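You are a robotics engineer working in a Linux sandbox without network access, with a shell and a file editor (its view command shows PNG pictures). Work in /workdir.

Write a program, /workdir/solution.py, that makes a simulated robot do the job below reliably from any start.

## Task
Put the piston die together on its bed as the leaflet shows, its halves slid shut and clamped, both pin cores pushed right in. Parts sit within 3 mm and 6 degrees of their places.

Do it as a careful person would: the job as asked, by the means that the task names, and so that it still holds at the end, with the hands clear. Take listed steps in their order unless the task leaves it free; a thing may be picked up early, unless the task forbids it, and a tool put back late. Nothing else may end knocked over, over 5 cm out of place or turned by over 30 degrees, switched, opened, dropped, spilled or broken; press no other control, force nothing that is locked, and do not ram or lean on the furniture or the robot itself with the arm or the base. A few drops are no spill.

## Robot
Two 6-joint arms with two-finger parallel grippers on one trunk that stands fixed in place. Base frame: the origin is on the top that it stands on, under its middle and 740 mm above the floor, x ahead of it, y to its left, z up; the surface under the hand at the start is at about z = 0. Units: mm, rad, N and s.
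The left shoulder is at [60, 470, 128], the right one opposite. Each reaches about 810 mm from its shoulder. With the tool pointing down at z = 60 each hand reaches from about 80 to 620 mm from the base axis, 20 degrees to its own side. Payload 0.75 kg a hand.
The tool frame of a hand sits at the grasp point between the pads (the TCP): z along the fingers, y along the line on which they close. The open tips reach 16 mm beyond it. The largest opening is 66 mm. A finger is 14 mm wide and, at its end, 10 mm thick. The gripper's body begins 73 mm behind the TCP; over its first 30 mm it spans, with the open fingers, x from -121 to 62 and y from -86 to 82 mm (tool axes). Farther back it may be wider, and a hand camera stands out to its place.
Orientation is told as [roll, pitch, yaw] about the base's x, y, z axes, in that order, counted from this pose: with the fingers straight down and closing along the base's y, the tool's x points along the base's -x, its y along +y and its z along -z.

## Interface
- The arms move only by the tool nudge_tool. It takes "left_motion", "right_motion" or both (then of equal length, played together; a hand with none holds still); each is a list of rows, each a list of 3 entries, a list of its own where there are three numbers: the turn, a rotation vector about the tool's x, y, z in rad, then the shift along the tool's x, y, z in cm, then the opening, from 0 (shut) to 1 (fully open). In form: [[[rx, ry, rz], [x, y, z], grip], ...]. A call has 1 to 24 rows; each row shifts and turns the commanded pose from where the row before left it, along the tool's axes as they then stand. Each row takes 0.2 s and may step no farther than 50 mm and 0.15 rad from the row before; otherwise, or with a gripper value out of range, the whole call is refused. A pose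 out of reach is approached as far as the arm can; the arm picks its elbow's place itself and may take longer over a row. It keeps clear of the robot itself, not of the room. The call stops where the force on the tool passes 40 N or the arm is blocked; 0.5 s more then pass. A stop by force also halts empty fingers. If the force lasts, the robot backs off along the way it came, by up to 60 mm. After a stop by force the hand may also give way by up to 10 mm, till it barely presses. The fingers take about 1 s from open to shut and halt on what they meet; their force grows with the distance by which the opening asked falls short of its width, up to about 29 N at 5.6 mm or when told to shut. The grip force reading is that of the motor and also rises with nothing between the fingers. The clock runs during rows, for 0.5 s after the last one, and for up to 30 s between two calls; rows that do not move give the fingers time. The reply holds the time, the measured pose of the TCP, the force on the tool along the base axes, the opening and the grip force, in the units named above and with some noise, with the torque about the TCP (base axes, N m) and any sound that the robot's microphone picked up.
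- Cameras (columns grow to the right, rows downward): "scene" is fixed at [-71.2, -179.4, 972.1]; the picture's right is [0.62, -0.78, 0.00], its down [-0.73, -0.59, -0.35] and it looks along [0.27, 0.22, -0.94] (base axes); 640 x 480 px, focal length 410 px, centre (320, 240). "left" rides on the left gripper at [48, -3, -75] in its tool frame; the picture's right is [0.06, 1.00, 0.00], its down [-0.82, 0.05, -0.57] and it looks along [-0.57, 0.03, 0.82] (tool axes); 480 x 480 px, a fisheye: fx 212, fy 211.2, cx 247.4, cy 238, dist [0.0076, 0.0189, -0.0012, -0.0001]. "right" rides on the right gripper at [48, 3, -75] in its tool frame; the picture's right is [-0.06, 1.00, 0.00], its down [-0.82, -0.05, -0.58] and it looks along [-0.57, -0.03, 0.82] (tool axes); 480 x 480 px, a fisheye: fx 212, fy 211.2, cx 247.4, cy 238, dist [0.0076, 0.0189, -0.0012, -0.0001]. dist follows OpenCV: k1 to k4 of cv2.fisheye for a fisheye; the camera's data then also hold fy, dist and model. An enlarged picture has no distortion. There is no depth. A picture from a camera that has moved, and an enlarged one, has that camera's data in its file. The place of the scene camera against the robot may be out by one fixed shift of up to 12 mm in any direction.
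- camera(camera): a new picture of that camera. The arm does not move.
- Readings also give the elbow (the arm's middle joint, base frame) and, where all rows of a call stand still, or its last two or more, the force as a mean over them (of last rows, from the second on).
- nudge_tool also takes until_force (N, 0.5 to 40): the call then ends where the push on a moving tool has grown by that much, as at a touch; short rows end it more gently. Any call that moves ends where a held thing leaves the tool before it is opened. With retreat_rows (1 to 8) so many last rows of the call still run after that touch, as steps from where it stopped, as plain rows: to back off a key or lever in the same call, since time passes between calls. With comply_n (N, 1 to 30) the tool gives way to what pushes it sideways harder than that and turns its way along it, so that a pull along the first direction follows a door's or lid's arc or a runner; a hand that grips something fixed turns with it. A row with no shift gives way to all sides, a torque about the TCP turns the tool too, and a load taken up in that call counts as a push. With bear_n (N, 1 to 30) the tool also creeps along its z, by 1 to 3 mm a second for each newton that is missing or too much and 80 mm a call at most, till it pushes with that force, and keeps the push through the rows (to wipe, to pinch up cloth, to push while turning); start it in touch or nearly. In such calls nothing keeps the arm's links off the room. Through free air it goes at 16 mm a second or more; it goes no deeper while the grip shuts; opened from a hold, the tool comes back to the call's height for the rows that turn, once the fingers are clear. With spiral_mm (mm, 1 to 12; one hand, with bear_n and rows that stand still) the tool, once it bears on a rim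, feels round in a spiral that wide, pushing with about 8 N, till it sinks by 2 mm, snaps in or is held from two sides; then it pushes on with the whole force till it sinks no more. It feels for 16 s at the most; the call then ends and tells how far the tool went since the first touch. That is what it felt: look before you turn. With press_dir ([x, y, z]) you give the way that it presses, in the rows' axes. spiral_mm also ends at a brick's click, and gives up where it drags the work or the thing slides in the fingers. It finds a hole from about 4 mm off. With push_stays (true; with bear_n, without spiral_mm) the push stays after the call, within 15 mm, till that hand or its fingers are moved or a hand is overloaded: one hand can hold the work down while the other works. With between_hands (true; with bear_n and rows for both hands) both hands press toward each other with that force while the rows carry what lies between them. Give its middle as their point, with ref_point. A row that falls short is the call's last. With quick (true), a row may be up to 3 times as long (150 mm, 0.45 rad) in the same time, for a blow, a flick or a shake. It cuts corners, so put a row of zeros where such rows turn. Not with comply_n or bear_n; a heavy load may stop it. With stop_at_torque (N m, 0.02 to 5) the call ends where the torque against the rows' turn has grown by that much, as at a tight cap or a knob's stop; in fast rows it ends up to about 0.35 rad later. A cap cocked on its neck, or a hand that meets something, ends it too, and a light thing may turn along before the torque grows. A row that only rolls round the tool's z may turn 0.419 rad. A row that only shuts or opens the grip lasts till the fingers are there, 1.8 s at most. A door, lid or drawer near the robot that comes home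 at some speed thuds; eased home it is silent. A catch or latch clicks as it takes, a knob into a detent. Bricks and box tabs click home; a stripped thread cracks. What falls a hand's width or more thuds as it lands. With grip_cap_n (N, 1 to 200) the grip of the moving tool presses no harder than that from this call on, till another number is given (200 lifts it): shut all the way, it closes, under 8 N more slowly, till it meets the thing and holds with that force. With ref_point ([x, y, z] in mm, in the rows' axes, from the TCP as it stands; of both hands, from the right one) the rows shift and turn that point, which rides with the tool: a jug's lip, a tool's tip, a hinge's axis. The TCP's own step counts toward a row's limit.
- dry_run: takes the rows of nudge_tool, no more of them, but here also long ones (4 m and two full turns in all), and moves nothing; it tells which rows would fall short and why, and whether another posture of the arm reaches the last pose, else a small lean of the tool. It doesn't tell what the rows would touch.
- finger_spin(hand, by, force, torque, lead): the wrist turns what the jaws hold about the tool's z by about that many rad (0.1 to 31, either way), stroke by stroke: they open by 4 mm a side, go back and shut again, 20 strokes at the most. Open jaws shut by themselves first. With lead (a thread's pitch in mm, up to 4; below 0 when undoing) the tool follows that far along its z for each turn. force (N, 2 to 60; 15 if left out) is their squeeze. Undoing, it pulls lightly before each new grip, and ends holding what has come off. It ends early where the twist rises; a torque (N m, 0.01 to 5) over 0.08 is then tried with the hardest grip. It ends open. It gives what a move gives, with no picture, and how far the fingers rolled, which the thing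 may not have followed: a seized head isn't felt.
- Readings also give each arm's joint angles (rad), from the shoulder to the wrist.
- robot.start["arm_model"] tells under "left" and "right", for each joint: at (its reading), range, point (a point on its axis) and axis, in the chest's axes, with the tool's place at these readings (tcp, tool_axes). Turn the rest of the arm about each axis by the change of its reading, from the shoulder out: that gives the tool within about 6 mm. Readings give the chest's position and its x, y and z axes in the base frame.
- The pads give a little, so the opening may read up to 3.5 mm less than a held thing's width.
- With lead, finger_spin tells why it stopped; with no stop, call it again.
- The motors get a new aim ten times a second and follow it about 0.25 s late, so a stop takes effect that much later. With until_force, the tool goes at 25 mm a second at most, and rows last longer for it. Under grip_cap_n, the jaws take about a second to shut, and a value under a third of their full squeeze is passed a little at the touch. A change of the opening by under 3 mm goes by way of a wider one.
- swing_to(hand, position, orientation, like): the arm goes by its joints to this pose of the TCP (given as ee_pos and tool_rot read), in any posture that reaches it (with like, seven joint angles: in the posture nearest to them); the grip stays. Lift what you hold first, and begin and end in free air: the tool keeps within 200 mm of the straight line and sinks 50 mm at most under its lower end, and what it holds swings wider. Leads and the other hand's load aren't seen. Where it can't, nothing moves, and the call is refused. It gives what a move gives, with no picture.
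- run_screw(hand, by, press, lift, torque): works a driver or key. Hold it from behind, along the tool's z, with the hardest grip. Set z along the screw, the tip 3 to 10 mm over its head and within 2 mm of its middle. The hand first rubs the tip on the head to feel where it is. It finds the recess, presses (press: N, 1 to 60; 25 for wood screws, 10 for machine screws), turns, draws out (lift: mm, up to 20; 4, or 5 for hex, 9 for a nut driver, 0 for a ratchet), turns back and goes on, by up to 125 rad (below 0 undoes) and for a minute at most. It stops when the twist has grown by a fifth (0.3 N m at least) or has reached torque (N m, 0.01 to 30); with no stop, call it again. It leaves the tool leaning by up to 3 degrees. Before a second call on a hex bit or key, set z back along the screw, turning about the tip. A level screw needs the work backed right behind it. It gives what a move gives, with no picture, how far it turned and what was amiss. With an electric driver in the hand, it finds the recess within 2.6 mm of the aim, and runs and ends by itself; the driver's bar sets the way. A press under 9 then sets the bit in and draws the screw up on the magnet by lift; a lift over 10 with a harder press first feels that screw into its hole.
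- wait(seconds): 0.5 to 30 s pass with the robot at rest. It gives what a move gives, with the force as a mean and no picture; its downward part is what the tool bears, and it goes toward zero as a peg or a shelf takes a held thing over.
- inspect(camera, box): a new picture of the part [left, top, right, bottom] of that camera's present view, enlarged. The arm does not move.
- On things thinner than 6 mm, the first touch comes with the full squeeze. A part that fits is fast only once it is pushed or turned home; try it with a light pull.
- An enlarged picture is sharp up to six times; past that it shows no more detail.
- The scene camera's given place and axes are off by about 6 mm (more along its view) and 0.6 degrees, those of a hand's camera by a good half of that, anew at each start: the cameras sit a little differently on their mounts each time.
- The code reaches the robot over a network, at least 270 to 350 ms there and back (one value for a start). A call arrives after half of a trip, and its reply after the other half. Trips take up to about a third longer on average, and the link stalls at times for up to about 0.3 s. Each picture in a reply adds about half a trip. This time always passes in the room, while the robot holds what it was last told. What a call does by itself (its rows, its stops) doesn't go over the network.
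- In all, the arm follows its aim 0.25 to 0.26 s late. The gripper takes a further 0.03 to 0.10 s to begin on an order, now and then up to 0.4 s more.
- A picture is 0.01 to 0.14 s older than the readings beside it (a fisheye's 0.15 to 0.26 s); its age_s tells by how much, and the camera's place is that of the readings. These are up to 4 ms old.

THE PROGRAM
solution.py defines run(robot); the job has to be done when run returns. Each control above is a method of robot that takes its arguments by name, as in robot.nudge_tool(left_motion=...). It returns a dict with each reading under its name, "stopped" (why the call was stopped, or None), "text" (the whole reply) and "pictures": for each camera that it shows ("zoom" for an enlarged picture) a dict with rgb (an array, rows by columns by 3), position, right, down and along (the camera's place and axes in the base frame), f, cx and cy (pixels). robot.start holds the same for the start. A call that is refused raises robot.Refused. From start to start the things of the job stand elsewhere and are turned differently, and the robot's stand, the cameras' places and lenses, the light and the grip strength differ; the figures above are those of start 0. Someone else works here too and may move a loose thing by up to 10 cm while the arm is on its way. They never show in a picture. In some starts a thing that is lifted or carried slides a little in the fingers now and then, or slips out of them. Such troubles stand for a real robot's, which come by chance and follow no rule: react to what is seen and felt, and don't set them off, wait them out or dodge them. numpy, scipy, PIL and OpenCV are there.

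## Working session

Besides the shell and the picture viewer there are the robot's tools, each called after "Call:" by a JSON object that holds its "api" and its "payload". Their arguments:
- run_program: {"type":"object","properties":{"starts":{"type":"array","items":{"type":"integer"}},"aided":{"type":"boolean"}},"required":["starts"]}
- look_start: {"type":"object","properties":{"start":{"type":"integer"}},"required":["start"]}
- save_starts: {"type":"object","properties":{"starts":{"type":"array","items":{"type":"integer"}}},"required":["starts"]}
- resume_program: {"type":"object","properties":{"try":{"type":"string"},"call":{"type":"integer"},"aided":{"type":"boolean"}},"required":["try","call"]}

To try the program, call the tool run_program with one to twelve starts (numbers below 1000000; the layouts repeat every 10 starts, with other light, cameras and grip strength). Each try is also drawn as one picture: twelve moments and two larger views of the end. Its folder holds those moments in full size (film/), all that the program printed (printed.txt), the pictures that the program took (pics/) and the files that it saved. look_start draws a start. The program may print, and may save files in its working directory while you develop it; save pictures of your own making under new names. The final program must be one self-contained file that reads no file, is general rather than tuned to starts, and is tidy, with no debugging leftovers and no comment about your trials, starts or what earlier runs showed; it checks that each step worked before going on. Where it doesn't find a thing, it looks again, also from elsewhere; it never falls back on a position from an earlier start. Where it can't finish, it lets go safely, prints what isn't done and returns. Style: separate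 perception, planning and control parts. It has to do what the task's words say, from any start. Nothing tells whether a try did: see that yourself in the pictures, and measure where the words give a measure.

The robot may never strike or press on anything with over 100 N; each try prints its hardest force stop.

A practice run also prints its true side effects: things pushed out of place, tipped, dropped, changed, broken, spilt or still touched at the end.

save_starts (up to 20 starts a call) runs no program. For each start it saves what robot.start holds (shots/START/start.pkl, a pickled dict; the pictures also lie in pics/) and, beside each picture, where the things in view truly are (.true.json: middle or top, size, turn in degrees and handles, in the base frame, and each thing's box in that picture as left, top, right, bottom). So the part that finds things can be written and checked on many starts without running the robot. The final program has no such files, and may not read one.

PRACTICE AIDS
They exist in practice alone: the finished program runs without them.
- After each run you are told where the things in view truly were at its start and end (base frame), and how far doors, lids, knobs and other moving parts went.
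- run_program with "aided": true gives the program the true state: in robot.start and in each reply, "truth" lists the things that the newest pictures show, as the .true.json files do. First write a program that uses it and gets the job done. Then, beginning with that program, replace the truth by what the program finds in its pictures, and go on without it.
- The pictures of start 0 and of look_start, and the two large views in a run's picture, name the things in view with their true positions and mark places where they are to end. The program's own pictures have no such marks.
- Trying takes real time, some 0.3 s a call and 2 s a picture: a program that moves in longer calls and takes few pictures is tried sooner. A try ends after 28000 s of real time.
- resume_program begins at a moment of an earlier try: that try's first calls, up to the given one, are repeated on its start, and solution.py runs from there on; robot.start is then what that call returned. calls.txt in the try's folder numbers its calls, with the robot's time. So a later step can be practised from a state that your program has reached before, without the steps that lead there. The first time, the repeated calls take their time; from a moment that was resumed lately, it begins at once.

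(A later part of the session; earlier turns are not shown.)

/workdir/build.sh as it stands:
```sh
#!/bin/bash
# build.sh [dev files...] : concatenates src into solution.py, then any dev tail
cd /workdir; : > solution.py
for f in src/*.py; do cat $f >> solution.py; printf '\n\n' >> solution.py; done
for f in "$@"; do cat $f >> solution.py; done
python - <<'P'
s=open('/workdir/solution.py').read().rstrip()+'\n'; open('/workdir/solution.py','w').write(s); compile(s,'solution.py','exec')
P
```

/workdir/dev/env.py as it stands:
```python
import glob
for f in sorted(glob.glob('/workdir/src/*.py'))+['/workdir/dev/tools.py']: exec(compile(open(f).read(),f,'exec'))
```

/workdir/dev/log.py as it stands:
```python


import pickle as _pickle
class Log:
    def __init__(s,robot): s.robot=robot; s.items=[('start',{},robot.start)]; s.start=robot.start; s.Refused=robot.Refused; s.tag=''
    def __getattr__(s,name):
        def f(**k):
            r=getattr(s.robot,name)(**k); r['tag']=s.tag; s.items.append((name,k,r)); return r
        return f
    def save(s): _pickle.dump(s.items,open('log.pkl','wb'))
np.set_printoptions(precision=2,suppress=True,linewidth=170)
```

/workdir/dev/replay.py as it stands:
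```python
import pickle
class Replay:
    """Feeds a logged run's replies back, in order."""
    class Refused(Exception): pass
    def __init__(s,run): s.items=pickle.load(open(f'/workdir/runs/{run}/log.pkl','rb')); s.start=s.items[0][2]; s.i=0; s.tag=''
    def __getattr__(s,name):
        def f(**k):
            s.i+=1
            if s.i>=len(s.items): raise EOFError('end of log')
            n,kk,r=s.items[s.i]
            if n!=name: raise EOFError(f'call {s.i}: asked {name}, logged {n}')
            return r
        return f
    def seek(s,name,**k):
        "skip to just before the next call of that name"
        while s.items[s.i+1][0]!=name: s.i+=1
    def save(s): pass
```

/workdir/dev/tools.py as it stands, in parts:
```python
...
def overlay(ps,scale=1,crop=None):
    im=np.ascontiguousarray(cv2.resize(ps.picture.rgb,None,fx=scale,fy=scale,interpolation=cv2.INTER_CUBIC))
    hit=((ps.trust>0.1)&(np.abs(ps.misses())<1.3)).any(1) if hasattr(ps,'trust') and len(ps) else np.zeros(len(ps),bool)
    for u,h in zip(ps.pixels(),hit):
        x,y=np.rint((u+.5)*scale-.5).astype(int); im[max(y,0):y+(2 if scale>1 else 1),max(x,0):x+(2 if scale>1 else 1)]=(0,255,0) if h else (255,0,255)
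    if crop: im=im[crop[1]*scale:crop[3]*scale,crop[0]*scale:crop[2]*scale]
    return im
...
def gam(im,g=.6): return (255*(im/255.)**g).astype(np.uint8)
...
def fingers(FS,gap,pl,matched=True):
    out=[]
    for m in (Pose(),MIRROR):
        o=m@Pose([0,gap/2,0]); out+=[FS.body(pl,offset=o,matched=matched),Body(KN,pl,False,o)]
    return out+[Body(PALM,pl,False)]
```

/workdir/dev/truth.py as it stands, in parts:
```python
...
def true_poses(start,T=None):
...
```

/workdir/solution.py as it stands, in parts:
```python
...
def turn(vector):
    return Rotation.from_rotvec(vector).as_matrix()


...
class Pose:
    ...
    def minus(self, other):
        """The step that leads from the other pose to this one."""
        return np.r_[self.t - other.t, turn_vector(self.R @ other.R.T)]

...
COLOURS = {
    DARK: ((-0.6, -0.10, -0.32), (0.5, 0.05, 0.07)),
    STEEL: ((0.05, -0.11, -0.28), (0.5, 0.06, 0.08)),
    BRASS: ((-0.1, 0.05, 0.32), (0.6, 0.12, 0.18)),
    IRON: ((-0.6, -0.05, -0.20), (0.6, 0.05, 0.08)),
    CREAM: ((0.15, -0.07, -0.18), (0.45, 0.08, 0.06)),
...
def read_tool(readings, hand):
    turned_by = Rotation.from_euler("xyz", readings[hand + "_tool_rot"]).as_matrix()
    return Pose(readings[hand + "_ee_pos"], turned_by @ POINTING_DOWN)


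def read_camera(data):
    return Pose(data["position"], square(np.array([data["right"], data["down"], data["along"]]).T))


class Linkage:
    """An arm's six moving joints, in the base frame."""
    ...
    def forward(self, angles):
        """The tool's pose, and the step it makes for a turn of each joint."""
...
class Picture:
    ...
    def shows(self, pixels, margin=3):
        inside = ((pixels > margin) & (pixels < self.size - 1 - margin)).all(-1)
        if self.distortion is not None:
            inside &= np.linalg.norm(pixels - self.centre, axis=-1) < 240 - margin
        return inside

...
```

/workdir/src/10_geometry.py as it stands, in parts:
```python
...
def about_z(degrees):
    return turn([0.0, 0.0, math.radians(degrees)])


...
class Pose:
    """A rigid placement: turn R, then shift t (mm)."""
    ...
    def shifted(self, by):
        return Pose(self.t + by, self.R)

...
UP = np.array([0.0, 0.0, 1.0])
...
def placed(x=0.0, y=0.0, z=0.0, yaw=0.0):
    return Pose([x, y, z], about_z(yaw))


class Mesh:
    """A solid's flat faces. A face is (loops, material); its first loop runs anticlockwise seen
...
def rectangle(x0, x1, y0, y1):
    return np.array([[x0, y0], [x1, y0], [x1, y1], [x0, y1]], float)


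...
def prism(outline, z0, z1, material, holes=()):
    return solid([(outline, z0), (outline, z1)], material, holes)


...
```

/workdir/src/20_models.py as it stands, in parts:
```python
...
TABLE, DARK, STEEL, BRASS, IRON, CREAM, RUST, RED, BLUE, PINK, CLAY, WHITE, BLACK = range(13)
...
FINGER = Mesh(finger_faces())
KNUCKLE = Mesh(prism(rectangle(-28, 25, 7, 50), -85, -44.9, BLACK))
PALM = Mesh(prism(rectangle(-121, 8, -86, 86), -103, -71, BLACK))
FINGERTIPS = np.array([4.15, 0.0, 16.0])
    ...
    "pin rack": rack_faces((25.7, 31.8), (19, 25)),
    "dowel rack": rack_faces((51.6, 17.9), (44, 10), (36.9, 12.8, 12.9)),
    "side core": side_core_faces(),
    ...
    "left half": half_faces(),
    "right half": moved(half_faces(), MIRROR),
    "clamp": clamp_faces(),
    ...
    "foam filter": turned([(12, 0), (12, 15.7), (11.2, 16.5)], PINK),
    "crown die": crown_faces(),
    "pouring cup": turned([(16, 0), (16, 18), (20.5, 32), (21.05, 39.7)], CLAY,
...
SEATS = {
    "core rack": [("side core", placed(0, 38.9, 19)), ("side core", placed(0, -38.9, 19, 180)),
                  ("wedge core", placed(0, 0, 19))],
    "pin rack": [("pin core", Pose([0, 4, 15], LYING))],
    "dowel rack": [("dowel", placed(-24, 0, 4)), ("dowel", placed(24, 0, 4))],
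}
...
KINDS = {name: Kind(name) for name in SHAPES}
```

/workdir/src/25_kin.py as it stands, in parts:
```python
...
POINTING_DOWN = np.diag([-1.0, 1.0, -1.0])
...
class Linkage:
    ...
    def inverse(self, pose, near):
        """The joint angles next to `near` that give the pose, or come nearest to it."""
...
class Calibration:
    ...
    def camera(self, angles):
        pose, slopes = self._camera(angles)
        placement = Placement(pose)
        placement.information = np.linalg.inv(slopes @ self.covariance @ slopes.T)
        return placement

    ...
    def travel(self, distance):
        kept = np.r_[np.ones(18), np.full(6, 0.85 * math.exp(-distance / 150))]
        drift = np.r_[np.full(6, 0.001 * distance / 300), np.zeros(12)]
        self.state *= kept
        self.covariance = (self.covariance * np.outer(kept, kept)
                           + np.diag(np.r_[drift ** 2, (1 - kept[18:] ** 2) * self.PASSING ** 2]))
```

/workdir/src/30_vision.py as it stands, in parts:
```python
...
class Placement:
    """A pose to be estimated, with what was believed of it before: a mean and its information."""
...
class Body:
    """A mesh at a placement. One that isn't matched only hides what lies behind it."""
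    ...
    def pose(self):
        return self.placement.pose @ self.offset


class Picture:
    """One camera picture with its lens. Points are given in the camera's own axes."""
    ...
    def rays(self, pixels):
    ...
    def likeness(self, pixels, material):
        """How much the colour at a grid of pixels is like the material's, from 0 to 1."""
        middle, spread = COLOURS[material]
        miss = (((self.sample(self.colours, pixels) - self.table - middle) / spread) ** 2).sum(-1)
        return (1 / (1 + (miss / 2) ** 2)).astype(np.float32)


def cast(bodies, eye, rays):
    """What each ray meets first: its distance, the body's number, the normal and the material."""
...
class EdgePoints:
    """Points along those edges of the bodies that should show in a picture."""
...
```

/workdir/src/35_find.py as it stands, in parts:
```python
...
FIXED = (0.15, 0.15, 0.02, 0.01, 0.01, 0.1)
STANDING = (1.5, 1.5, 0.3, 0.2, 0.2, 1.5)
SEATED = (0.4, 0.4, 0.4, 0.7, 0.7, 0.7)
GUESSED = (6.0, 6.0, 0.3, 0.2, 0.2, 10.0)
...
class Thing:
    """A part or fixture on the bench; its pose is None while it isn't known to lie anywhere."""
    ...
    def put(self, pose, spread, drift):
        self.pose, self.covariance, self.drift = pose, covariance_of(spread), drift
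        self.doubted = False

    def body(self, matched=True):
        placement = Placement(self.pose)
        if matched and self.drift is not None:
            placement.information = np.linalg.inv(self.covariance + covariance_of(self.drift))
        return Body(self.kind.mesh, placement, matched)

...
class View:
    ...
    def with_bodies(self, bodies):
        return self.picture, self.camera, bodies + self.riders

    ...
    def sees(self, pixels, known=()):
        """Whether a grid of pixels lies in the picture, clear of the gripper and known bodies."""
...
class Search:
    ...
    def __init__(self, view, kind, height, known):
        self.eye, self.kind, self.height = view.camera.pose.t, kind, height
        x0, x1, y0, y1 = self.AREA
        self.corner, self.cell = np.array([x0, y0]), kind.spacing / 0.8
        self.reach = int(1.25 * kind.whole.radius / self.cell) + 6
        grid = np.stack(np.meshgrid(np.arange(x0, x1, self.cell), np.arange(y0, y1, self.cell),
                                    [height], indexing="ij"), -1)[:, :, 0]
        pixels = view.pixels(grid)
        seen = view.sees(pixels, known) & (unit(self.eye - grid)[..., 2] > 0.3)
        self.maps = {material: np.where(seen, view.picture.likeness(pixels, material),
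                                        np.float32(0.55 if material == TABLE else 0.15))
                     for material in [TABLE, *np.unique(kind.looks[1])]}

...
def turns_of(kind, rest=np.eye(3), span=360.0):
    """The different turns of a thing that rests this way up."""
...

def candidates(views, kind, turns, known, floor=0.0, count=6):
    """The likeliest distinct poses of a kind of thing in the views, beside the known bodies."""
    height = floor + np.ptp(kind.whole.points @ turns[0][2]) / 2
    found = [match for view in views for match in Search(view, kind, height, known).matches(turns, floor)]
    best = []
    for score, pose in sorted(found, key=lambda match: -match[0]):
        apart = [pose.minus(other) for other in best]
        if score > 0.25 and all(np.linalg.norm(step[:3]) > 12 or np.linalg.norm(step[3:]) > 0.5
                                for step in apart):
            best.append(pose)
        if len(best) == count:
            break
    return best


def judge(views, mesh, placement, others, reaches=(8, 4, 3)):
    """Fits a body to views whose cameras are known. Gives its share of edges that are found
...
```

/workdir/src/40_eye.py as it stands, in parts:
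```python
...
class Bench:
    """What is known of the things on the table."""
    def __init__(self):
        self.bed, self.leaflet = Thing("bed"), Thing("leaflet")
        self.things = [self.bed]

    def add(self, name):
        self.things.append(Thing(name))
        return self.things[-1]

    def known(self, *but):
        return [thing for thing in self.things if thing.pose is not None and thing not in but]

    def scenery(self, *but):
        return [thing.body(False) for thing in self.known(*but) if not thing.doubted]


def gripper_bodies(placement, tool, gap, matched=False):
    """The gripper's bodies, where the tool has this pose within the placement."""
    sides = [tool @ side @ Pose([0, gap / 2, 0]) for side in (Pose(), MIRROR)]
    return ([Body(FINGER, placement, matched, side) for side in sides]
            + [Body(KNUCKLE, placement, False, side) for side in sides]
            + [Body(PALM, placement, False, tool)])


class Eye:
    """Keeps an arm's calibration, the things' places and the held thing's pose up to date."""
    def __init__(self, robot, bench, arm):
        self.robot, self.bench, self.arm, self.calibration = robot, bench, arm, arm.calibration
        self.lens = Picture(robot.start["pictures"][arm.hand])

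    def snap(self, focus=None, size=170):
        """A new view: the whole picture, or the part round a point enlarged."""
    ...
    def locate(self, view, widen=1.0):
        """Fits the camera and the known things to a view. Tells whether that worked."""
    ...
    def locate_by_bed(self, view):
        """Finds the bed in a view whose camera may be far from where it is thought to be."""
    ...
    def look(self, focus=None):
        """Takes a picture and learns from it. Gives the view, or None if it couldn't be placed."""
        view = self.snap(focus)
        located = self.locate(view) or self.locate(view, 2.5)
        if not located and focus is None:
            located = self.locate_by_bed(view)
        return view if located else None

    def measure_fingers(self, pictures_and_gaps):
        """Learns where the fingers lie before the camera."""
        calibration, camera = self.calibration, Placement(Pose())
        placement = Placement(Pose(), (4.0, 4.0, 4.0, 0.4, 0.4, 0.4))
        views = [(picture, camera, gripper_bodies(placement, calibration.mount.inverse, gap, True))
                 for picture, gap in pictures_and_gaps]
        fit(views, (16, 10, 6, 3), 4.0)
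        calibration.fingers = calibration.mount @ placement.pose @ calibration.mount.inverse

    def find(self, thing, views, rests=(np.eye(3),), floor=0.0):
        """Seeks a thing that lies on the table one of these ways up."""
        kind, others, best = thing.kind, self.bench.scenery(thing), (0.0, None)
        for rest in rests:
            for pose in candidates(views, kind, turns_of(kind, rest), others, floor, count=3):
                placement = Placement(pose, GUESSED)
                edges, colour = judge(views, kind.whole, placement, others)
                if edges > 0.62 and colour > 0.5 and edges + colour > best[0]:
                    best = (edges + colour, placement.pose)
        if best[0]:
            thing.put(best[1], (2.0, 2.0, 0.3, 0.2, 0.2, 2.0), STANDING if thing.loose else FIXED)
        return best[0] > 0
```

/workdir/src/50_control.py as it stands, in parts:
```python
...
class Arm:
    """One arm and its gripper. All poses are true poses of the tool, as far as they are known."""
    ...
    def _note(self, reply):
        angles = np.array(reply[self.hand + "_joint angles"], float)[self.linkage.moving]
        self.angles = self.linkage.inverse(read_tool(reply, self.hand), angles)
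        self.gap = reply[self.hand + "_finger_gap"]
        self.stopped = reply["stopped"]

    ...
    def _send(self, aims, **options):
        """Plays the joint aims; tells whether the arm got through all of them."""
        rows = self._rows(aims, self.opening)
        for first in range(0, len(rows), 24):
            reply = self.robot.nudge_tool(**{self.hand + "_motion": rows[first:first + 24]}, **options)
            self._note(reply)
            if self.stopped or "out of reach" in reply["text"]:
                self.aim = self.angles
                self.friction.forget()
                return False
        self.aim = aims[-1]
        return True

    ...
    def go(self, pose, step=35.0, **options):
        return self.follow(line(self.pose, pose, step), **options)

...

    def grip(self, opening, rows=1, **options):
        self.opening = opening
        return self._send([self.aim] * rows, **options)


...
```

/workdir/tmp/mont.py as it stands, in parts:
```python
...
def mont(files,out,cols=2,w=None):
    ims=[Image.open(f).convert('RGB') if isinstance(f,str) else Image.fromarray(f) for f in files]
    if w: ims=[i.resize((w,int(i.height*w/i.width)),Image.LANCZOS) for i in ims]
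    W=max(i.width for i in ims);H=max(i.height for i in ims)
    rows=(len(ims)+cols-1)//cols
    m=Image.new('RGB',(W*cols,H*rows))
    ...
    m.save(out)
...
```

```bash
cd /workdir && sed -e 's/^    W=TP.*/    t=[t for t in B.things if t.pose is None][0]; O=B.scenery(); K=t.kind; print([x.name for x in B.things if x.doubted]); P=B.bed.pose@TP[0][1].inverse@[p for n,p in TP if n==t.name][-1]; print(P.t,[np.round(judge([v],K.whole,Placement(P,GUESSED),O),2) for v in V]); [print(p.t,p.yaw,judge(V,K.whole,Placement(p,GUESSED),O)) for p in candidates(V,K,turns_of(K),O,count=5)]; mont([overlay(fit([v.with_bodies([x.body() for x in B.known()])],(3,))[0]) for v in V],f"tmp\/m{st%10}.png",3); continue/' tmp/t14.py > tmp/t16.py; export OMP_NUM_THREADS=1 OPENBLAS_NUM_THREADS=1; python tmp/t16.py 20 & python tmp/t16.py 28; wait; python -c "
import cv2,numpy as np
cv2.imwrite('tmp/a.png',np.vstack([cv2.imread('tmp/m0.png'),cv2.imread('tmp/m8.png')]))"
```

```text
[]
[ 111.64 -151.27    0.  ] [array([1.  , 0.78]), array([0.93, 0.7 ]), array([0.97, 0.74])]
[ 456. -160.    0.] 0.0 (np.float64(0.24), 0.9679506214304516)
[ 484. -162.    0.] 0.0 (np.float64(0.08247422680412371), 0.9452231386676431)
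[ 558. -164.    0.] 0.0 (np.float64(0.27848101265822783), 0.6482860385860786)
[ 110. -152.    0.] 0.0 (np.float64(0.9694656488549618), 0.7634284630970857)
[542. -98.   0.] 0.0 (np.float64(0.35185185185185186), 0.6563510965133901)
[]
[ 159.74 -228.3     0.  ] [array([0.97, 0.72]), array([0.95, 0.67]), array([0.95, 0.73])]
[170. 344.   0.] -9.000000000000007 (np.float64(0.6147540983606558), 0.353039075508453)
[178. 346.   0.] 26.99999999999999 (np.float64(0.4274193548387097), 0.2753123580052114)
[170. 346.   0.] 171.0 (np.float64(0.5478260869565217), 0.19182483051817512)
[20.  6.  0.] 135.0 (np.float64(0.22988505747126436), 0.3670215815888703)
[22.  8.  0.] 26.99999999999999 (np.float64(0.2328767123287671), 0.537762998655424)
```

View /workdir/tmp/a.png

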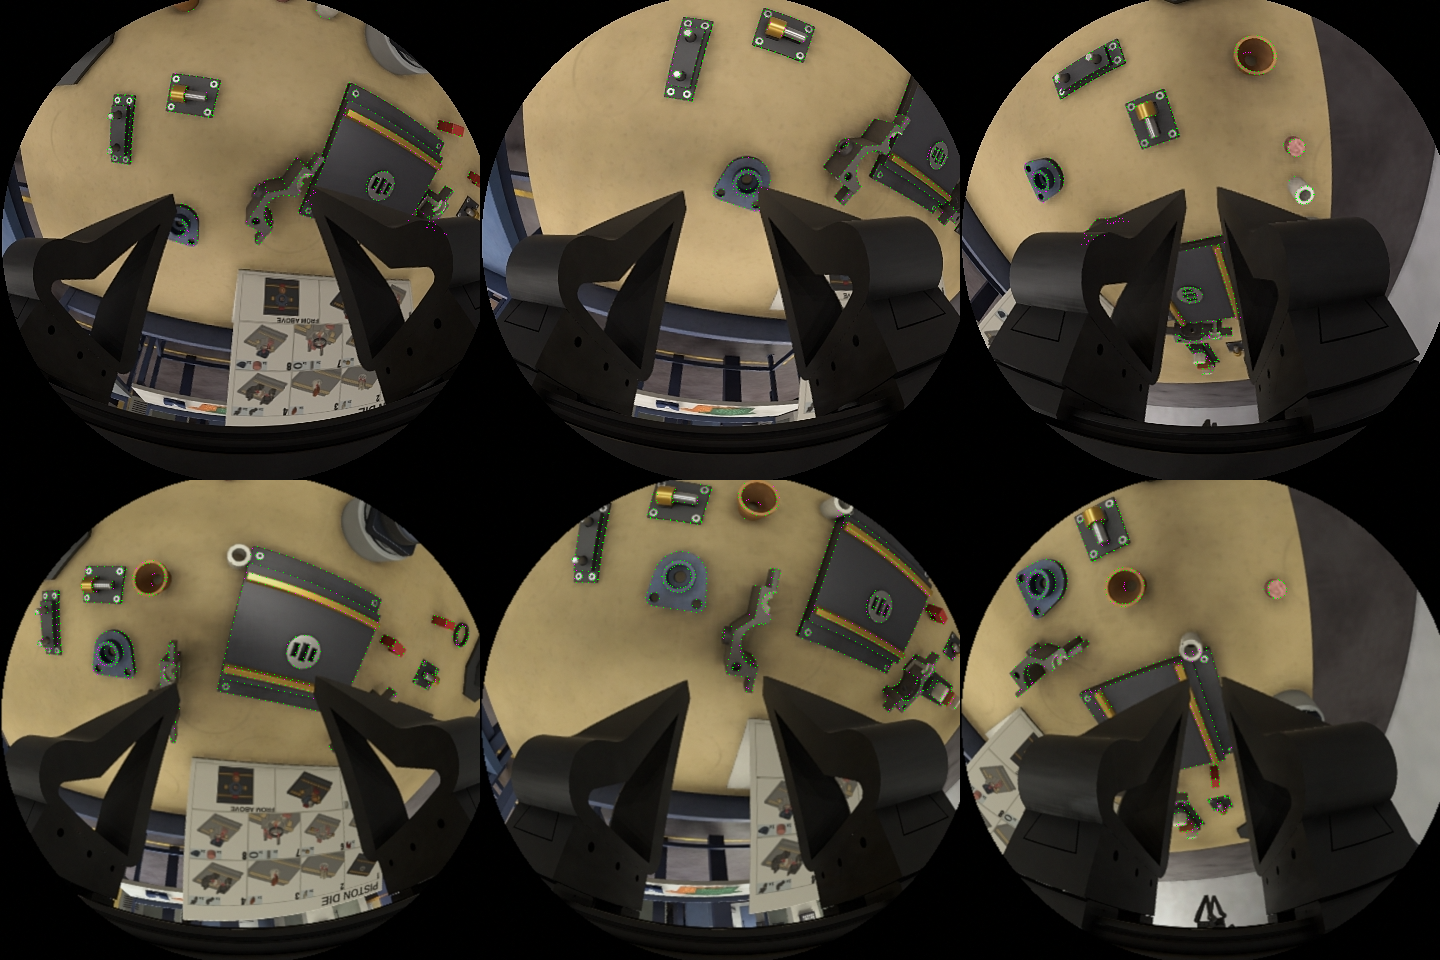

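```bash
cd /workdir && grep -l leaflet shots/*/pics/*.true.json | head -3; cat >> src/35_find.py <<'P'


def find_leaflet(views, known):
    """The leaflet's pose: its foot is where, ahead of the bed, bare table gives way to paper."""
    cell, corner = 4.0, np.array([200.0, -480.0])
    grid = np.stack(np.meshgrid(np.arange(corner[0], 660, cell), np.arange(corner[1], 481, cell),
                                [0.0], indexing="ij"), -1)[:, :, 0]
    paper, count = 0.0, 0.3
    for view in views:
        pixels = view.pixels(grid)
        seen = view.sees(pixels, known)
        paper = paper + seen * (view.picture.likeness(pixels, CREAM) - view.picture.likeness(pixels, TABLE))
        count = count + seen
    paper = np.float32(paper / count)
    offsets = np.stack(np.meshgrid(np.arange(-40, 41), np.arange(-70, 71), [0], indexing="ij"), -1)[:, :, 0]
    best = (0.0, None)
    for yaw in np.arange(-26, 26.1, 1.5):
        x, y, _ = np.moveaxis(cell * offsets @ about_z(yaw), -1, 0)
        card, round_about = (x > 0) & (x < 30) & (abs(y) < 214), (abs(x) < 30) & (abs(y) < 260)
        score = cv2.filter2D(paper, -1, np.float32(2.0 * card - round_about) / round_about.sum(),
                             borderType=cv2.BORDER_CONSTANT)
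        if score.max() > best[0]:
            x, y = corner + cell * np.array(np.unravel_index(score.argmax(), score.shape))
            best = (score.max(), placed(x, y, 0, yaw))
    return best[1] if best[0] > 0.15 else None
P
cat > tmp/t14.py <<'P'
exec(open('dev/env.py').read()); exec(open('dev/truth.py').read()); exec(open('dev/replay.py').read())
import time
for st in map(int,sys.argv[1:]):
    R=Replay(f'008_start{st}'); B=Bench(); TP=true_poses(st); t0=time.time(); V=[]
    for h in ('left','right'):
        a=Arm(R,h); E=Eye(R,B,a); G=[]
        for k in range(3):
            R.seek('camera'); a._note(R.items[R.i][2]); a.calibration.travel(200)
            v=E.snap(); G.append((v.picture,a.gap))
            ok=E.locate_by_bed(v) if k==0 else E.locate(v) or E.locate(v,2.5) or E.locate_by_bed(v)
            if ok: V.append(v)
        E.measure_fingers(G)
    P=find_leaflet(V,B.scenery()); W=TP[0][1]@B.bed.pose.inverse; print(st,(W@P).t,(W@P).yaw,flush=True)
    ims=[]
    for v in (V[0],V[1],V[3],V[4]):
        ps=EdgePoints(*v.with_bodies([Body(KINDS['leaflet'].mesh,Placement(P))]),3); im=overlay(ps)
        u=np.stack(np.meshgrid(np.arange(0,480,2),np.arange(0,480,2)),-1).reshape(-1,2); m=(cast(v.riders,v.camera.pose.t,v.picture.rays(u)@v.camera.pose.R.T)[1]>=0).reshape(240,240).astype(np.uint8)
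        im[cv2.Canny(cv2.resize(m,(480,480))*255,50,50)>0]=(0,255,255); ims.append(gam(im[140:440],.7))
    mont(ims,f'tmp/m{st%10}.png',4)
P
export OMP_NUM_THREADS=1 OPENBLAS_NUM_THREADS=1; (python tmp/t14.py 20 21 22 23 24 > tmp/o1.txt 2>&1 &  python tmp/t14.py 25 26 27 28 29 > tmp/o2.txt 2>&1; wait); cat tmp/o1.txt tmp/o2.txt;  python -c "
import cv2,numpy as np
cv2.imwrite('tmp/a.png',cv2.resize(np.vstack([cv2.imread(f'tmp/m{k}.png') for k in (1,3,6,8)]),None,fx=.85,fy=.85,interpolation=cv2.INTER_AREA))"
```

```text
20 [415.42  97.44   0.  ] 6.683320096081292
21 [455.74   7.61   0.  ] -0.12197012105085311
22 [441.49  58.01  -0.  ] -5.899822774479364
23 [421.47 156.13  -0.  ] -2.1645493084387177
24 [374.84 111.25  -0.  ] -6.250880174489802
25 [ 414.69 -136.85   -0.  ] 1.4029627695101192
26 [367.45 152.6    0.  ] -14.086695244687162
27 [ 449.92 -110.18    0.  ] -0.46315187371397315
28 [432.72  42.67   0.  ] 3.2157013750882095
29 [410.65 102.49  -0.  ] -6.851599549428763
```

View /workdir/tmp/a.png

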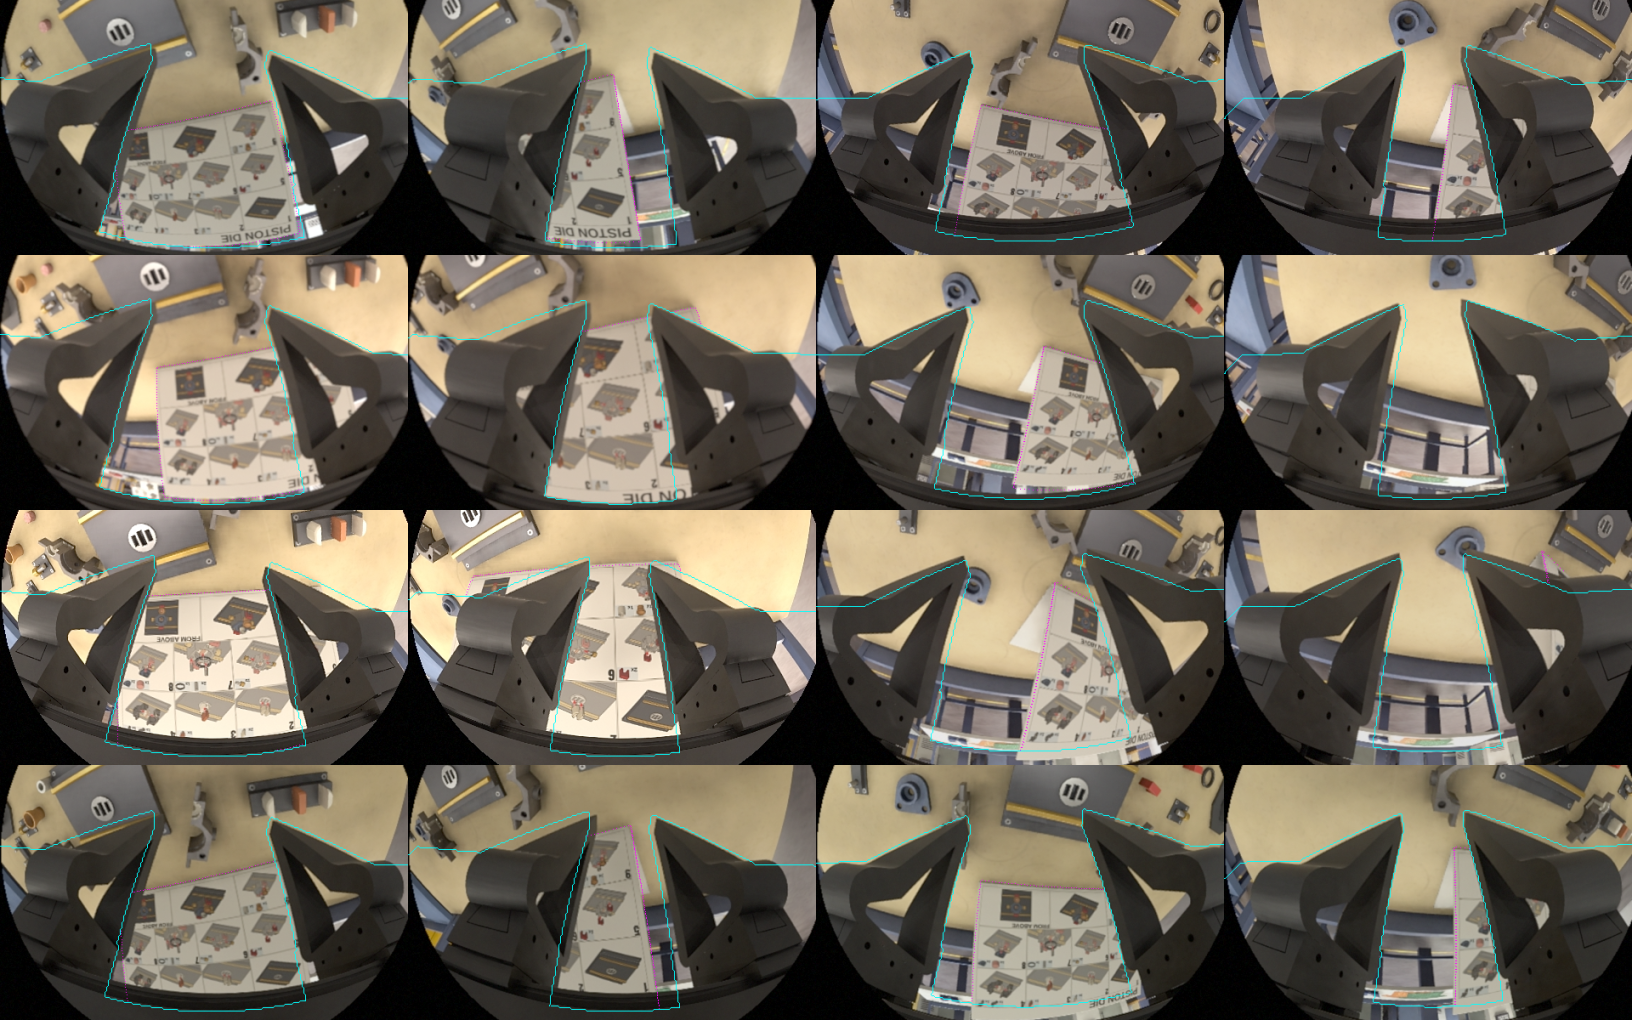

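```bash
cd /workdir && python - <<'P'
s=open('src/20_models.py').read()
s=s.replace("KNUCKLE = Mesh(prism(rectangle(-28, 25, 7, 50), -85, -44.9, BLACK))","KNUCKLE = Mesh(prism(rectangle(-28, 27, 7, 50), -85, -42, BLACK))")
open('src/20_models.py','w').write(s)
s=open('src/40_eye.py').read()
s=s.replace('''        self.lens = Picture(robot.start["pictures"][arm.hand])
''','''        self.lens, self.finger_pictures = Picture(robot.start["pictures"][arm.hand]), []
        self.measure_fingers(self.lens)
''')
s=s.replace('''    def measure_fingers(self, pictures_and_gaps):
        """Learns where the fingers lie before the camera."""
        calibration, camera = self.calibration, Placement(Pose())
''','''    def measure_fingers(self, picture):
        """Learns where the empty fingers lie before the camera."""
        self.finger_pictures.append((picture, self.arm.gap))
        calibration, camera = self.calibration, Placement(Pose())
''').replace("for picture, gap in pictures_and_gaps]","for picture, gap in self.finger_pictures]")
s=s.replace('''        self.bed, self.leaflet = Thing("bed"), Thing("leaflet")
''','''        self.bed, self.leaflet = Thing("bed"), None
''').replace('''        return [thing.body(False) for thing in self.known(*but) if not thing.doubted]
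''','''        card = [Body(KINDS["leaflet"].mesh, Placement(self.leaflet), False)] if self.leaflet else []
        return card + [thing.body(False) for thing in self.known(*but) if not thing.doubted]
''')
s=s.replace('''    def find(self, thing, views, rests=(np.eye(3),), floor=0.0):
        """Seeks a thing that lies on the table one of these ways up."""
        kind, others, best = thing.kind, self.bench.scenery(thing), (0.0, None)
        for rest in rests:
            for pose in candidates(views, kind, turns_of(kind, rest), others, floor, count=3):
                placement = Placement(pose, GUESSED)
                edges, colour = judge(views, kind.whole, placement, others)
                if edges > 0.62 and colour > 0.5 and edges + colour > best[0]:
                    best = (edges + colour, placement.pose)
        if best[0]:
            thing.put(best[1], (2.0, 2.0, 0.3, 0.2, 0.2, 2.0), STANDING if thing.loose else FIXED)
        return best[0] > 0
''','')
s=s.replace('''

def gripper_bodies(''','''
    def find(self, thing, views, rests=(np.eye(3),), floor=0.0):
        """Seeks a thing that lies one of these ways up. A rack brings its parts with it."""
        kind, others, best = thing.kind, self.scenery(thing), (0.0, None)
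        for rest in rests:
            for pose in candidates(views, kind, turns_of(kind, rest), others, floor):
                placement = Placement(pose, GUESSED)
                edges, colour = judge(views, kind.whole, placement, others)
                if edges > 0.62 and colour > 0.5 and edges + colour > best[0]:
                    best = (edges + colour, placement.pose)
                if best[0] > 1.5:
                    break
        if best[0]:
            thing.put(best[1], (2.0, 2.0, 0.3, 0.2, 0.2, 2.0), STANDING if thing.loose else FIXED)
            for name, seat in SEATS.get(thing.name, []):
                self.add(name).put(thing.pose @ seat, (2.0, 2.0, 0.4, 0.7, 0.7, 2.0), SEATED)
        return best[0] > 0


def gripper_bodies(''')
open('src/40_eye.py','w').write(s)
s=open('src/35_find.py').read()
s=s.replace("floor=0.0, count=6)","floor=0.0, count=5)").replace("[..., 2] > 0.3)","[..., 2] > 0.55)")
open('src/35_find.py','w').write(s)
s=open('src/50_control.py').read()
s=s.replace('''            if self.stopped or "out of reach" in reply["text"]:''','''            if self.stopped or "out of reach" in reply["text"] or "would meet" in reply["text"]:''')
s=s.replace('''    def grip(self, opening''','''    def relax(self):
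        """Takes the strain out of the joints, where they stand."""
        self.way = np.zeros(6)
        return self._send([self.angles + self.friction.middle])

    def grip(self, opening''')
open('src/50_control.py','w').write(s)
P
cat > dev/exp4.py <<'P'
np.set_printoptions(precision=2,suppress=True,linewidth=170)
def down(x,y,z,yaw=0): return Pose([x,y,z],about_z(yaw)@POINTING_DOWN)
def run(robot):
    robot=Log(robot)
    try:
        b=Arm(robot,'left'); b.travel(down(260,400,220),220)
        B=Bench(); a=Arm(robot,'right'); E=Eye(robot,B,a); s=-1; T=[B.add('dowel rack'),B.add('pin rack'),B.add('right half'),B.add('crown die')]; V=[]
        for p,g in ((down(215,150*s,215,-20*s),66),(down(320,270*s,200,-20*s),35),(down(110,190*s,190,-80*s),15)):
            a.travel(p,190,opening=g); v=E.look(); V.append(v); E.measure_fingers(v.picture)
            for t in T: t.pose or B.find(t,V)
        print('fingers',a.calibration.fingers.t)
        bed=B.bed.pose
        def tip(p,yaw): R=about_z(yaw)@POINTING_DOWN; return bed@Pose(np.array(p)-R@FINGERTIPS,R)
        def report(tag):
            v=E.look(); v=E.look(a.pose(FINGERTIPS)); P=bed.inverse@a.pose
            print(tag,v is not None,'tip',P(FINGERTIPS),'tilt',P.R[:,2],'F',[r for n,k,r in robot.items if n=='nudge_tool'][-1]['right_contact_force'],a.gap)
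        a.travel(tip((-20,-60,60),0),150,opening=0); report('free')
        for tag,yaw,p,d in (('z',0,(-20,-60,28),(0,0,-15)),('-x side, far rail',0,(25,-60,25),(22,0,0)),('+x side, near rail',0,(-52,-60,25),(-22,0,0)),
                            ('y side, near rail',90,(-52,-60,25),(-24,0,0)),('-x side deep',90,(-50,-122,6),(0,26,0)),('y side deep',0,(-50,-122,6),(0,30,0))):
            P=tip(p,yaw); a.travel(P.shifted(UP*15),100); E.look(); a.go(P,5); report('  before')
            a.go(P.shifted(bed.R@d),4,touching=True); report(tag); a.go(P,6)
        D=[t for t in B.things if t.name=='dowel'][0]
        a.travel(Pose(D.pose.t+[0,0,90],bed.R@POINTING_DOWN),150,opening=30); E.look()
        for depth,dx in ((3,0),(8,0),(16,0),(5,4),(5,8),(5,11),(5,-4),(5,-8),(5,-11)):
            R=bed.R@POINTING_DOWN; P=Pose(D.pose([0,0,29.7-depth])-R@(FINGERTIPS+[dx,0,0]),R)
            a.go(P.shifted(UP*12),opening=24); E.look(); P=Pose(D.pose([0,0,29.7-depth])-R@(FINGERTIPS+[dx,0,0]),R); a.go(P,4); a.grip(0); a.grip(0,2); E.look(a.pose(FINGERTIPS))
            print(depth,dx,'top in tool',a.pose.inverse(D.pose([0,0,29.7])),'gap',a.gap,[r for n,k,r in robot.items if n=='nudge_tool'][-1]['right_grasp_force']); a.grip(24)
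    finally: robot.save()
P
./build.sh dev/log.py dev/exp4.py
```

```text
(no output)
```

Call:
{"api": "run_program", "payload": {"starts": [9]}}

```text
start 9: the program crashed; ended at 7 s after 3 calls; force stops 0; side effects: none; picture: runs/012_start9/film.png
truly, at the start (base frame, mm): side core middle [275.0, 371.0, 28.0], turned 90.0 degrees; side core middle [275.0, 269.0, 28.0], turned -90.0 degrees; wedge core middle [275.0, 320.0, 28.0], turned -90.0 degrees; left die half middle [181.0, 186.0, 24.0], turned -81.0 degrees; die clamp middle [11.0, 130.0, 17.0], turned -71.0 degrees; pin core middle [170.0, 286.0, 15.0], turned 0.0 degrees; dowel middle [206.0, -385.0, 19.0], turned -90.0 degrees; right die half middle [211.0, -169.0, 24.0], turned -81.0 degrees; die clamp middle [89.0, 276.0, 17.0], turned -67.0 degrees; pin core middle [170.0, -286.0, 15.0], turned 180.0 degrees; dowel middle [254.0, -385.0, 19.0], turned -90.0 degrees; ring insert middle [14.0, 276.0, 5.0], turned -119.0 degrees; crown die middle [316.0, -291.0, 12.0], turned -115.0 degrees; feeder sleeve middle [70.0, -37.0, 18.0], turned -101.0 degrees; foam filter middle [75.0, -228.0, 9.0], turned -90.0 degrees; pouring cup middle [11.0, -238.0, 20.0], turned -77.0 degrees
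truly, at the end (base frame, mm): side core middle [275.0, 371.0, 28.0], turned 90.0 degrees; side core middle [275.0, 269.0, 28.0], turned -90.0 degrees; wedge core middle [275.0, 320.0, 28.0], turned -90.0 degrees; left die half middle [181.0, 186.0, 24.0], turned -81.0 degrees; die clamp middle [11.0, 130.0, 17.0], turned -71.0 degrees; pin core middle [170.0, 286.0, 15.0], turned 0.0 degrees; dowel middle [206.0, -385.0, 19.0], turned -90.0 degrees; right die half middle [211.0, -169.0, 24.0], turned -81.0 degrees; die clamp middle [89.0, 276.0, 17.0], turned -67.0 degrees; pin core middle [170.0, -286.0, 15.0], turned 180.0 degrees; dowel middle [254.0, -385.0, 19.0], turned -90.0 degrees; ring insert middle [14.0, 276.0, 5.0], turned -119.0 degrees; crown die middle [316.0, -291.0, 12.0], turned -115.0 degrees; feeder sleeve middle [70.0, -37.0, 18.0], turned -101.0 degrees; foam filter middle [75.0, -228.0, 9.0], turned -90.0 degrees; pouring cup middle [11.0, -238.0, 20.0], turned -77.0 degrees
Traceback (most recent call last):
  File "solution.py", line 1373, in run
    a.travel(p,190,opening=g); v=E.look(); V.append(v); E.measure_fingers(v.picture)
                                 ~~~~~~^^
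  File "solution.py", line 1176, in look
    located = self.locate(view) or self.locate(view, 2.5)
              ~~~~~~~~~~~^^^^^^
  File "solution.py", line 1139, in locate
    aim_camera(view, bodies, int(np.clip(reach, 8, 60)))
    ~~~~~~~~~~^^^^^^^^^^^^^^^^^^^^^^^^^^^^^^^^^^^^^^^^^^
  File "solution.py", line 901, in aim_camera
    points = EdgePoints(*view.with_bodies(bodies), 8.0)
  File "solution.py", line 642, in __init__
    self.owner, self.edge, self.fraction, self.local, self.tangent = (
    ^^^^^^^^^^^^^^^^^^^^^^^^^^^^^^^^^^^^^^^^^^^^^^^^^^^^^^^^^^^^^^
ValueError: not enough values to unpack (expected 5, got 0)
```

```bash
cd /workdir; cat runs/012_start9/printed.txt
```

```text
Traceback (most recent call last):
  File "solution.py", line 1373, in run
    a.travel(p,190,opening=g); v=E.look(); V.append(v); E.measure_fingers(v.picture)
                                 ~~~~~~^^
  File "solution.py", line 1176, in look
    located = self.locate(view) or self.locate(view, 2.5)
              ~~~~~~~~~~~^^^^^^
  File "solution.py", line 1139, in locate
    aim_camera(view, bodies, int(np.clip(reach, 8, 60)))
    ~~~~~~~~~~^^^^^^^^^^^^^^^^^^^^^^^^^^^^^^^^^^^^^^^^^^
  File "solution.py", line 901, in aim_camera
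    points = EdgePoints(*view.with_bodies(bodies), 8.0)
  File "solution.py", line 642, in __init__
    self.owner, self.edge, self.fraction, self.local, self.tangent = (
    ^^^^^^^^^^^^^^^^^^^^^^^^^^^^^^^^^^^^^^^^^^^^^^^^^^^^^^^^^^^^^^
ValueError: not enough values to unpack (expected 5, got 0)
```

```bash
cd /workdir && python - <<'P'
s=open('src/40_eye.py').read()
s=s.replace("located = self.locate(view) or self.locate(view, 2.5)","located = self.calibration.anchored and (self.locate(view) or self.locate(view, 2.5))")
open('src/40_eye.py','w').write(s)
P
cat > dev/fake.py <<'P'
"""A kinematic stand-in for the robot, drawn with my own meshes; for smoke tests only."""
import pickle,copy
class Fake:
    class Refused(Exception): pass
    def __init__(s,start,seed=0,err=1.0):
        S=pickle.load(open(f'/workdir/shots/{start}/start.pkl','rb')); s.S=S; s.rng=np.random.default_rng(seed); s.t=0; s.tag=''; s.calls=0
        s.things=[[n,p] for n,p in true_poses(start)]+[['leaflet',placed(*LEAF[start%10][:2],0,LEAF[start%10][2])]]
        s.L={h:Linkage(S,h) for h in ('left','right')}; s.off={h:s.rng.normal(size=6)*[.01,.01,.01,.02,.02,.02]*err for h in s.L}
        s.q={h:s.L[h].inverse(read_tool(S,h),np.array(S[h+'_joint angles'])[s.L[h].moving]) for h in s.L}; s.cmd={h:read_tool(S,h) for h in s.L}
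        s.mount={h:read_tool(S,h).inverse@read_camera(S['pictures'][h]) for h in s.L}; s.gap={h:66. for h in s.L}; s.held={h:None for h in s.L}; s.W=np.array([2.3,14,8,3.5,4.5,2.7])/1000
        s.start={**S,**s.read(),'pictures':{h:s.camera(camera=h)['pictures'][h] for h in s.L}}; s.hook=None
    def true(s,h): return s.L[h].forward(s.q[h]+s.off[h])[0]
    def read(s,text=''):
        r={'stopped':None,'text':text,'t':s.t,'pictures':{}}
        for h in s.L:
            T=s.L[h].forward(s.q[h])[0]; r[h+'_ee_pos']=T.t.tolist(); r[h+'_tool_rot']=Rotation.from_matrix(T.R@POINTING_DOWN.T).as_euler('xyz').tolist()
            r[h+'_joint angles']=np.insert(s.q[h],2,0).tolist(); r[h+'_finger_gap']=s.gap[h]; r[h+'_contact_force']=[0,0,0]; r[h+'_grasp_force']=0
        return r
    def dry_run(s,**k): return {'text':'every row is in reach','stopped':None}
    def wait(s,seconds): return s.read()
    def nudge_tool(s,left_motion=None,right_motion=None,**k):
        s.calls+=1; text=''
        for h,rows in (('left',left_motion),('right',right_motion)):
            if not rows: continue
            assert 1<=len(rows)<=24
            for rv,sh,g in rows:
                assert np.linalg.norm(rv)<=.15 and np.linalg.norm(sh)<=5 and 0<=g<=1
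                s.cmd[h]=s.cmd[h]@Pose(np.array(sh)*10,turn(rv)); aim=s.L[h].inverse(s.cmd[h],s.q[h]); lim=np.clip(aim,*s.L[h].range.T)
                if np.linalg.norm(s.L[h].forward(lim)[0].minus(s.cmd[h])*[1,1,1,100,100,100])>3: text='out of reach'; print('FAKE: out of reach',h,s.cmd[h].t,aim); s.cmd[h]=s.L[h].forward(s.q[h])[0]; break
                old=s.q[h]; s.q[h]=np.clip(old,aim-s.W,aim+s.W); T=s.true(h); s.t+=.2
                if s.held[h]:
                    s.held[h][0][1]=T@s.held[h][1]
                    if s.hook: s.hook(s,h,'carry')
                    if s.held[h] and g*66>s.gap[h]+.3: th=s.held[h][0]; s.held[h]=None; s.hook and s.hook(s,h,'release',th)
                if not s.held[h]:
                    was=s.gap[h]; s.gap[h]=g*66
                    for th in s.things if g*66<was-1 else []:
                        if th[0] in SEATS or th[0] in('bed','leaflet'): continue
                        p=(T.inverse@th[1])(KINDS[th[0]].points); p=p[(p[:,2]<16)&(p[:,0]>-1.5)&(p[:,0]<10)&(abs(p[:,1])<was/2+.5)]
                        if len(p)>3 and np.ptp(p[:,1])>g*66:
                            s.gap[h]=np.ptp(p[:,1]); s.held[h]=(th,(T.inverse@th[1]).shifted([0,-(p[:,1].max()+p[:,1].min())/2,0])); break
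                if s.hook: s.hook(s,h,'row')
        s.t+=.85; return s.read(text)
    def render(s,h,d):
        T=s.true(h); cam=T@s.mount[h]; pc=Picture({**d,'rgb':np.zeros((480,480,3),np.uint8)}); u=np.stack(np.meshgrid(np.arange(480),np.arange(480)),-1).reshape(-1,2); rays=pc.rays(u)@cam.R.T
        depth,own,nrm,mat=cast([Body(KINDS[n].mesh,Placement(p)) for n,p in s.things]+gripper_bodies(Placement(T),Pose(),s.gap[h]),cam.t,rays)
        C=np.array([COLOURS[m][0] for m in range(13)])[mat]+[5.1,.17,.34]; C[own>=0,0]+=.35*(nrm[own>=0]@[.3,.4,.87])-.2; C[own>=len(s.things),0]=3.6
        g=C[:,0]-(C[:,1]-C[:,2])/3; im=(np.exp(np.c_[g+C[:,1],g,g-C[:,2]])-12).reshape(480,480,3); im[~pc.shows(u,0).reshape(480,480)]=0
        im=cv2.GaussianBlur(im,(0,0),.7)+s.rng.normal(size=im.shape)*1.5; c=s.L[h].forward(s.q[h])[0]@s.mount[h]; s.t+=.5
        return {**d,'rgb':np.clip(im,0,255).astype(np.uint8),'position':c.t,'right':c.R[:,0],'down':c.R[:,1],'along':c.R[:,2]}
    def camera(s,camera): return {'pictures':{camera:s.render(camera,s.S['pictures'][camera])},'stopped':None,'text':''}
    def inspect(s,camera,box):
        pc=Picture(s.S['pictures'][camera]); r=pc.rays([box[:2],box[2:]]); r=r[:,:2]/r[:,2:]; f=480/np.ptp(r,axis=0).max()
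        return {'pictures':{'zoom':s.render(camera,dict(f=f,cx=240-f*r[:,0].mean(),cy=240-f*r[:,1].mean()))},'stopped':None,'text':''}
LEAF=[(415,97,7),(456,8,0),(441,58,-6),(421,156,-2),(375,111,-6),(415,-137,1),(367,153,-14),(450,-110,0),(433,43,3),(411,102,-7)]
P
cat > dev/smoke.py <<'P'
import sys,os,time
exec(compile(open('/workdir/solution.py').read(),'solution.py','exec')); exec(open('/workdir/dev/truth.py').read()); exec(open('/workdir/dev/fake.py').read())
os.makedirs('/tmp/fake'+sys.argv[1],exist_ok=True); os.chdir('/tmp/fake'+sys.argv[1]); t0=time.time(); F=Fake(int(sys.argv[1])); run(F); print('sim',F.t,'real',time.time()-t0)
P
./build.sh dev/log.py dev/exp4.py; export OMP_NUM_THREADS=1 OPENBLAS_NUM_THREADS=1; timeout 100 python dev/smoke.py 9 2>&1 | tail -20
```

```text
  before True tip [ 25.19 -59.94  24.88] tilt [-0. -0. -1.] F [0, 0, 0] 0.0
-x side, far rail True tip [ 46.91 -59.89  24.96] tilt [-0. -0. -1.] F [0, 0, 0] 0.0
  before True tip [-51.87 -60.03  24.8 ] tilt [ 0.  0. -1.] F [0, 0, 0] 0.0
+x side, near rail True tip [-73.71 -60.14  24.75] tilt [ 0. -0. -1.] F [0, 0, 0] 0.0
  before True tip [-51.71 -59.45  24.96] tilt [-0. -0. -1.] F [0, 0, 0] 0.0
y side, near rail True tip [-76.01 -60.79  25.18] tilt [-0.  0. -1.] F [0, 0, 0] 0.0
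  before True tip [ -50.   -121.83    6.05] tilt [-0. -0. -1.] F [0, 0, 0] 0.0
-x side deep True tip [-50.06 -96.15   6.12] tilt [-0. -0. -1.] F [0, 0, 0] 0.0
  before True tip [ -50.22 -121.99    5.97] tilt [-0. -0. -1.] F [0, 0, 0] 0.0
y side deep True tip [-49.98 -92.     5.88] tilt [-0.  0. -1.] F [0, 0, 0] 0.0
3 0 top in tool [ 4.65  0.02 12.45] gap 9.792098375300125 0
8 0 top in tool [4.43 0.03 7.75] gap 9.795971431291822 0
16 0 top in tool [ 4.43  0.04 -0.14] gap 9.794150241110792 0
5 4 top in tool [ 8.47  0.07 10.7 ] gap 9.790542863832105 0
5 8 top in tool [12.27 -0.03 11.13] gap 6.9190722182585205 0
5 11 top in tool [15.19  0.03 11.13] gap 0.0 0
5 -4 top in tool [ 0.34  0.04 10.75] gap 9.791597503967676 0
5 -8 top in tool [-3.75  0.01 10.94] gap 8.0901482808349 0
5 -11 top in tool [-7.02  0.01 11.1 ] gap 0.0 0
sim 156.74999999999983 real 79.06441259384155
```

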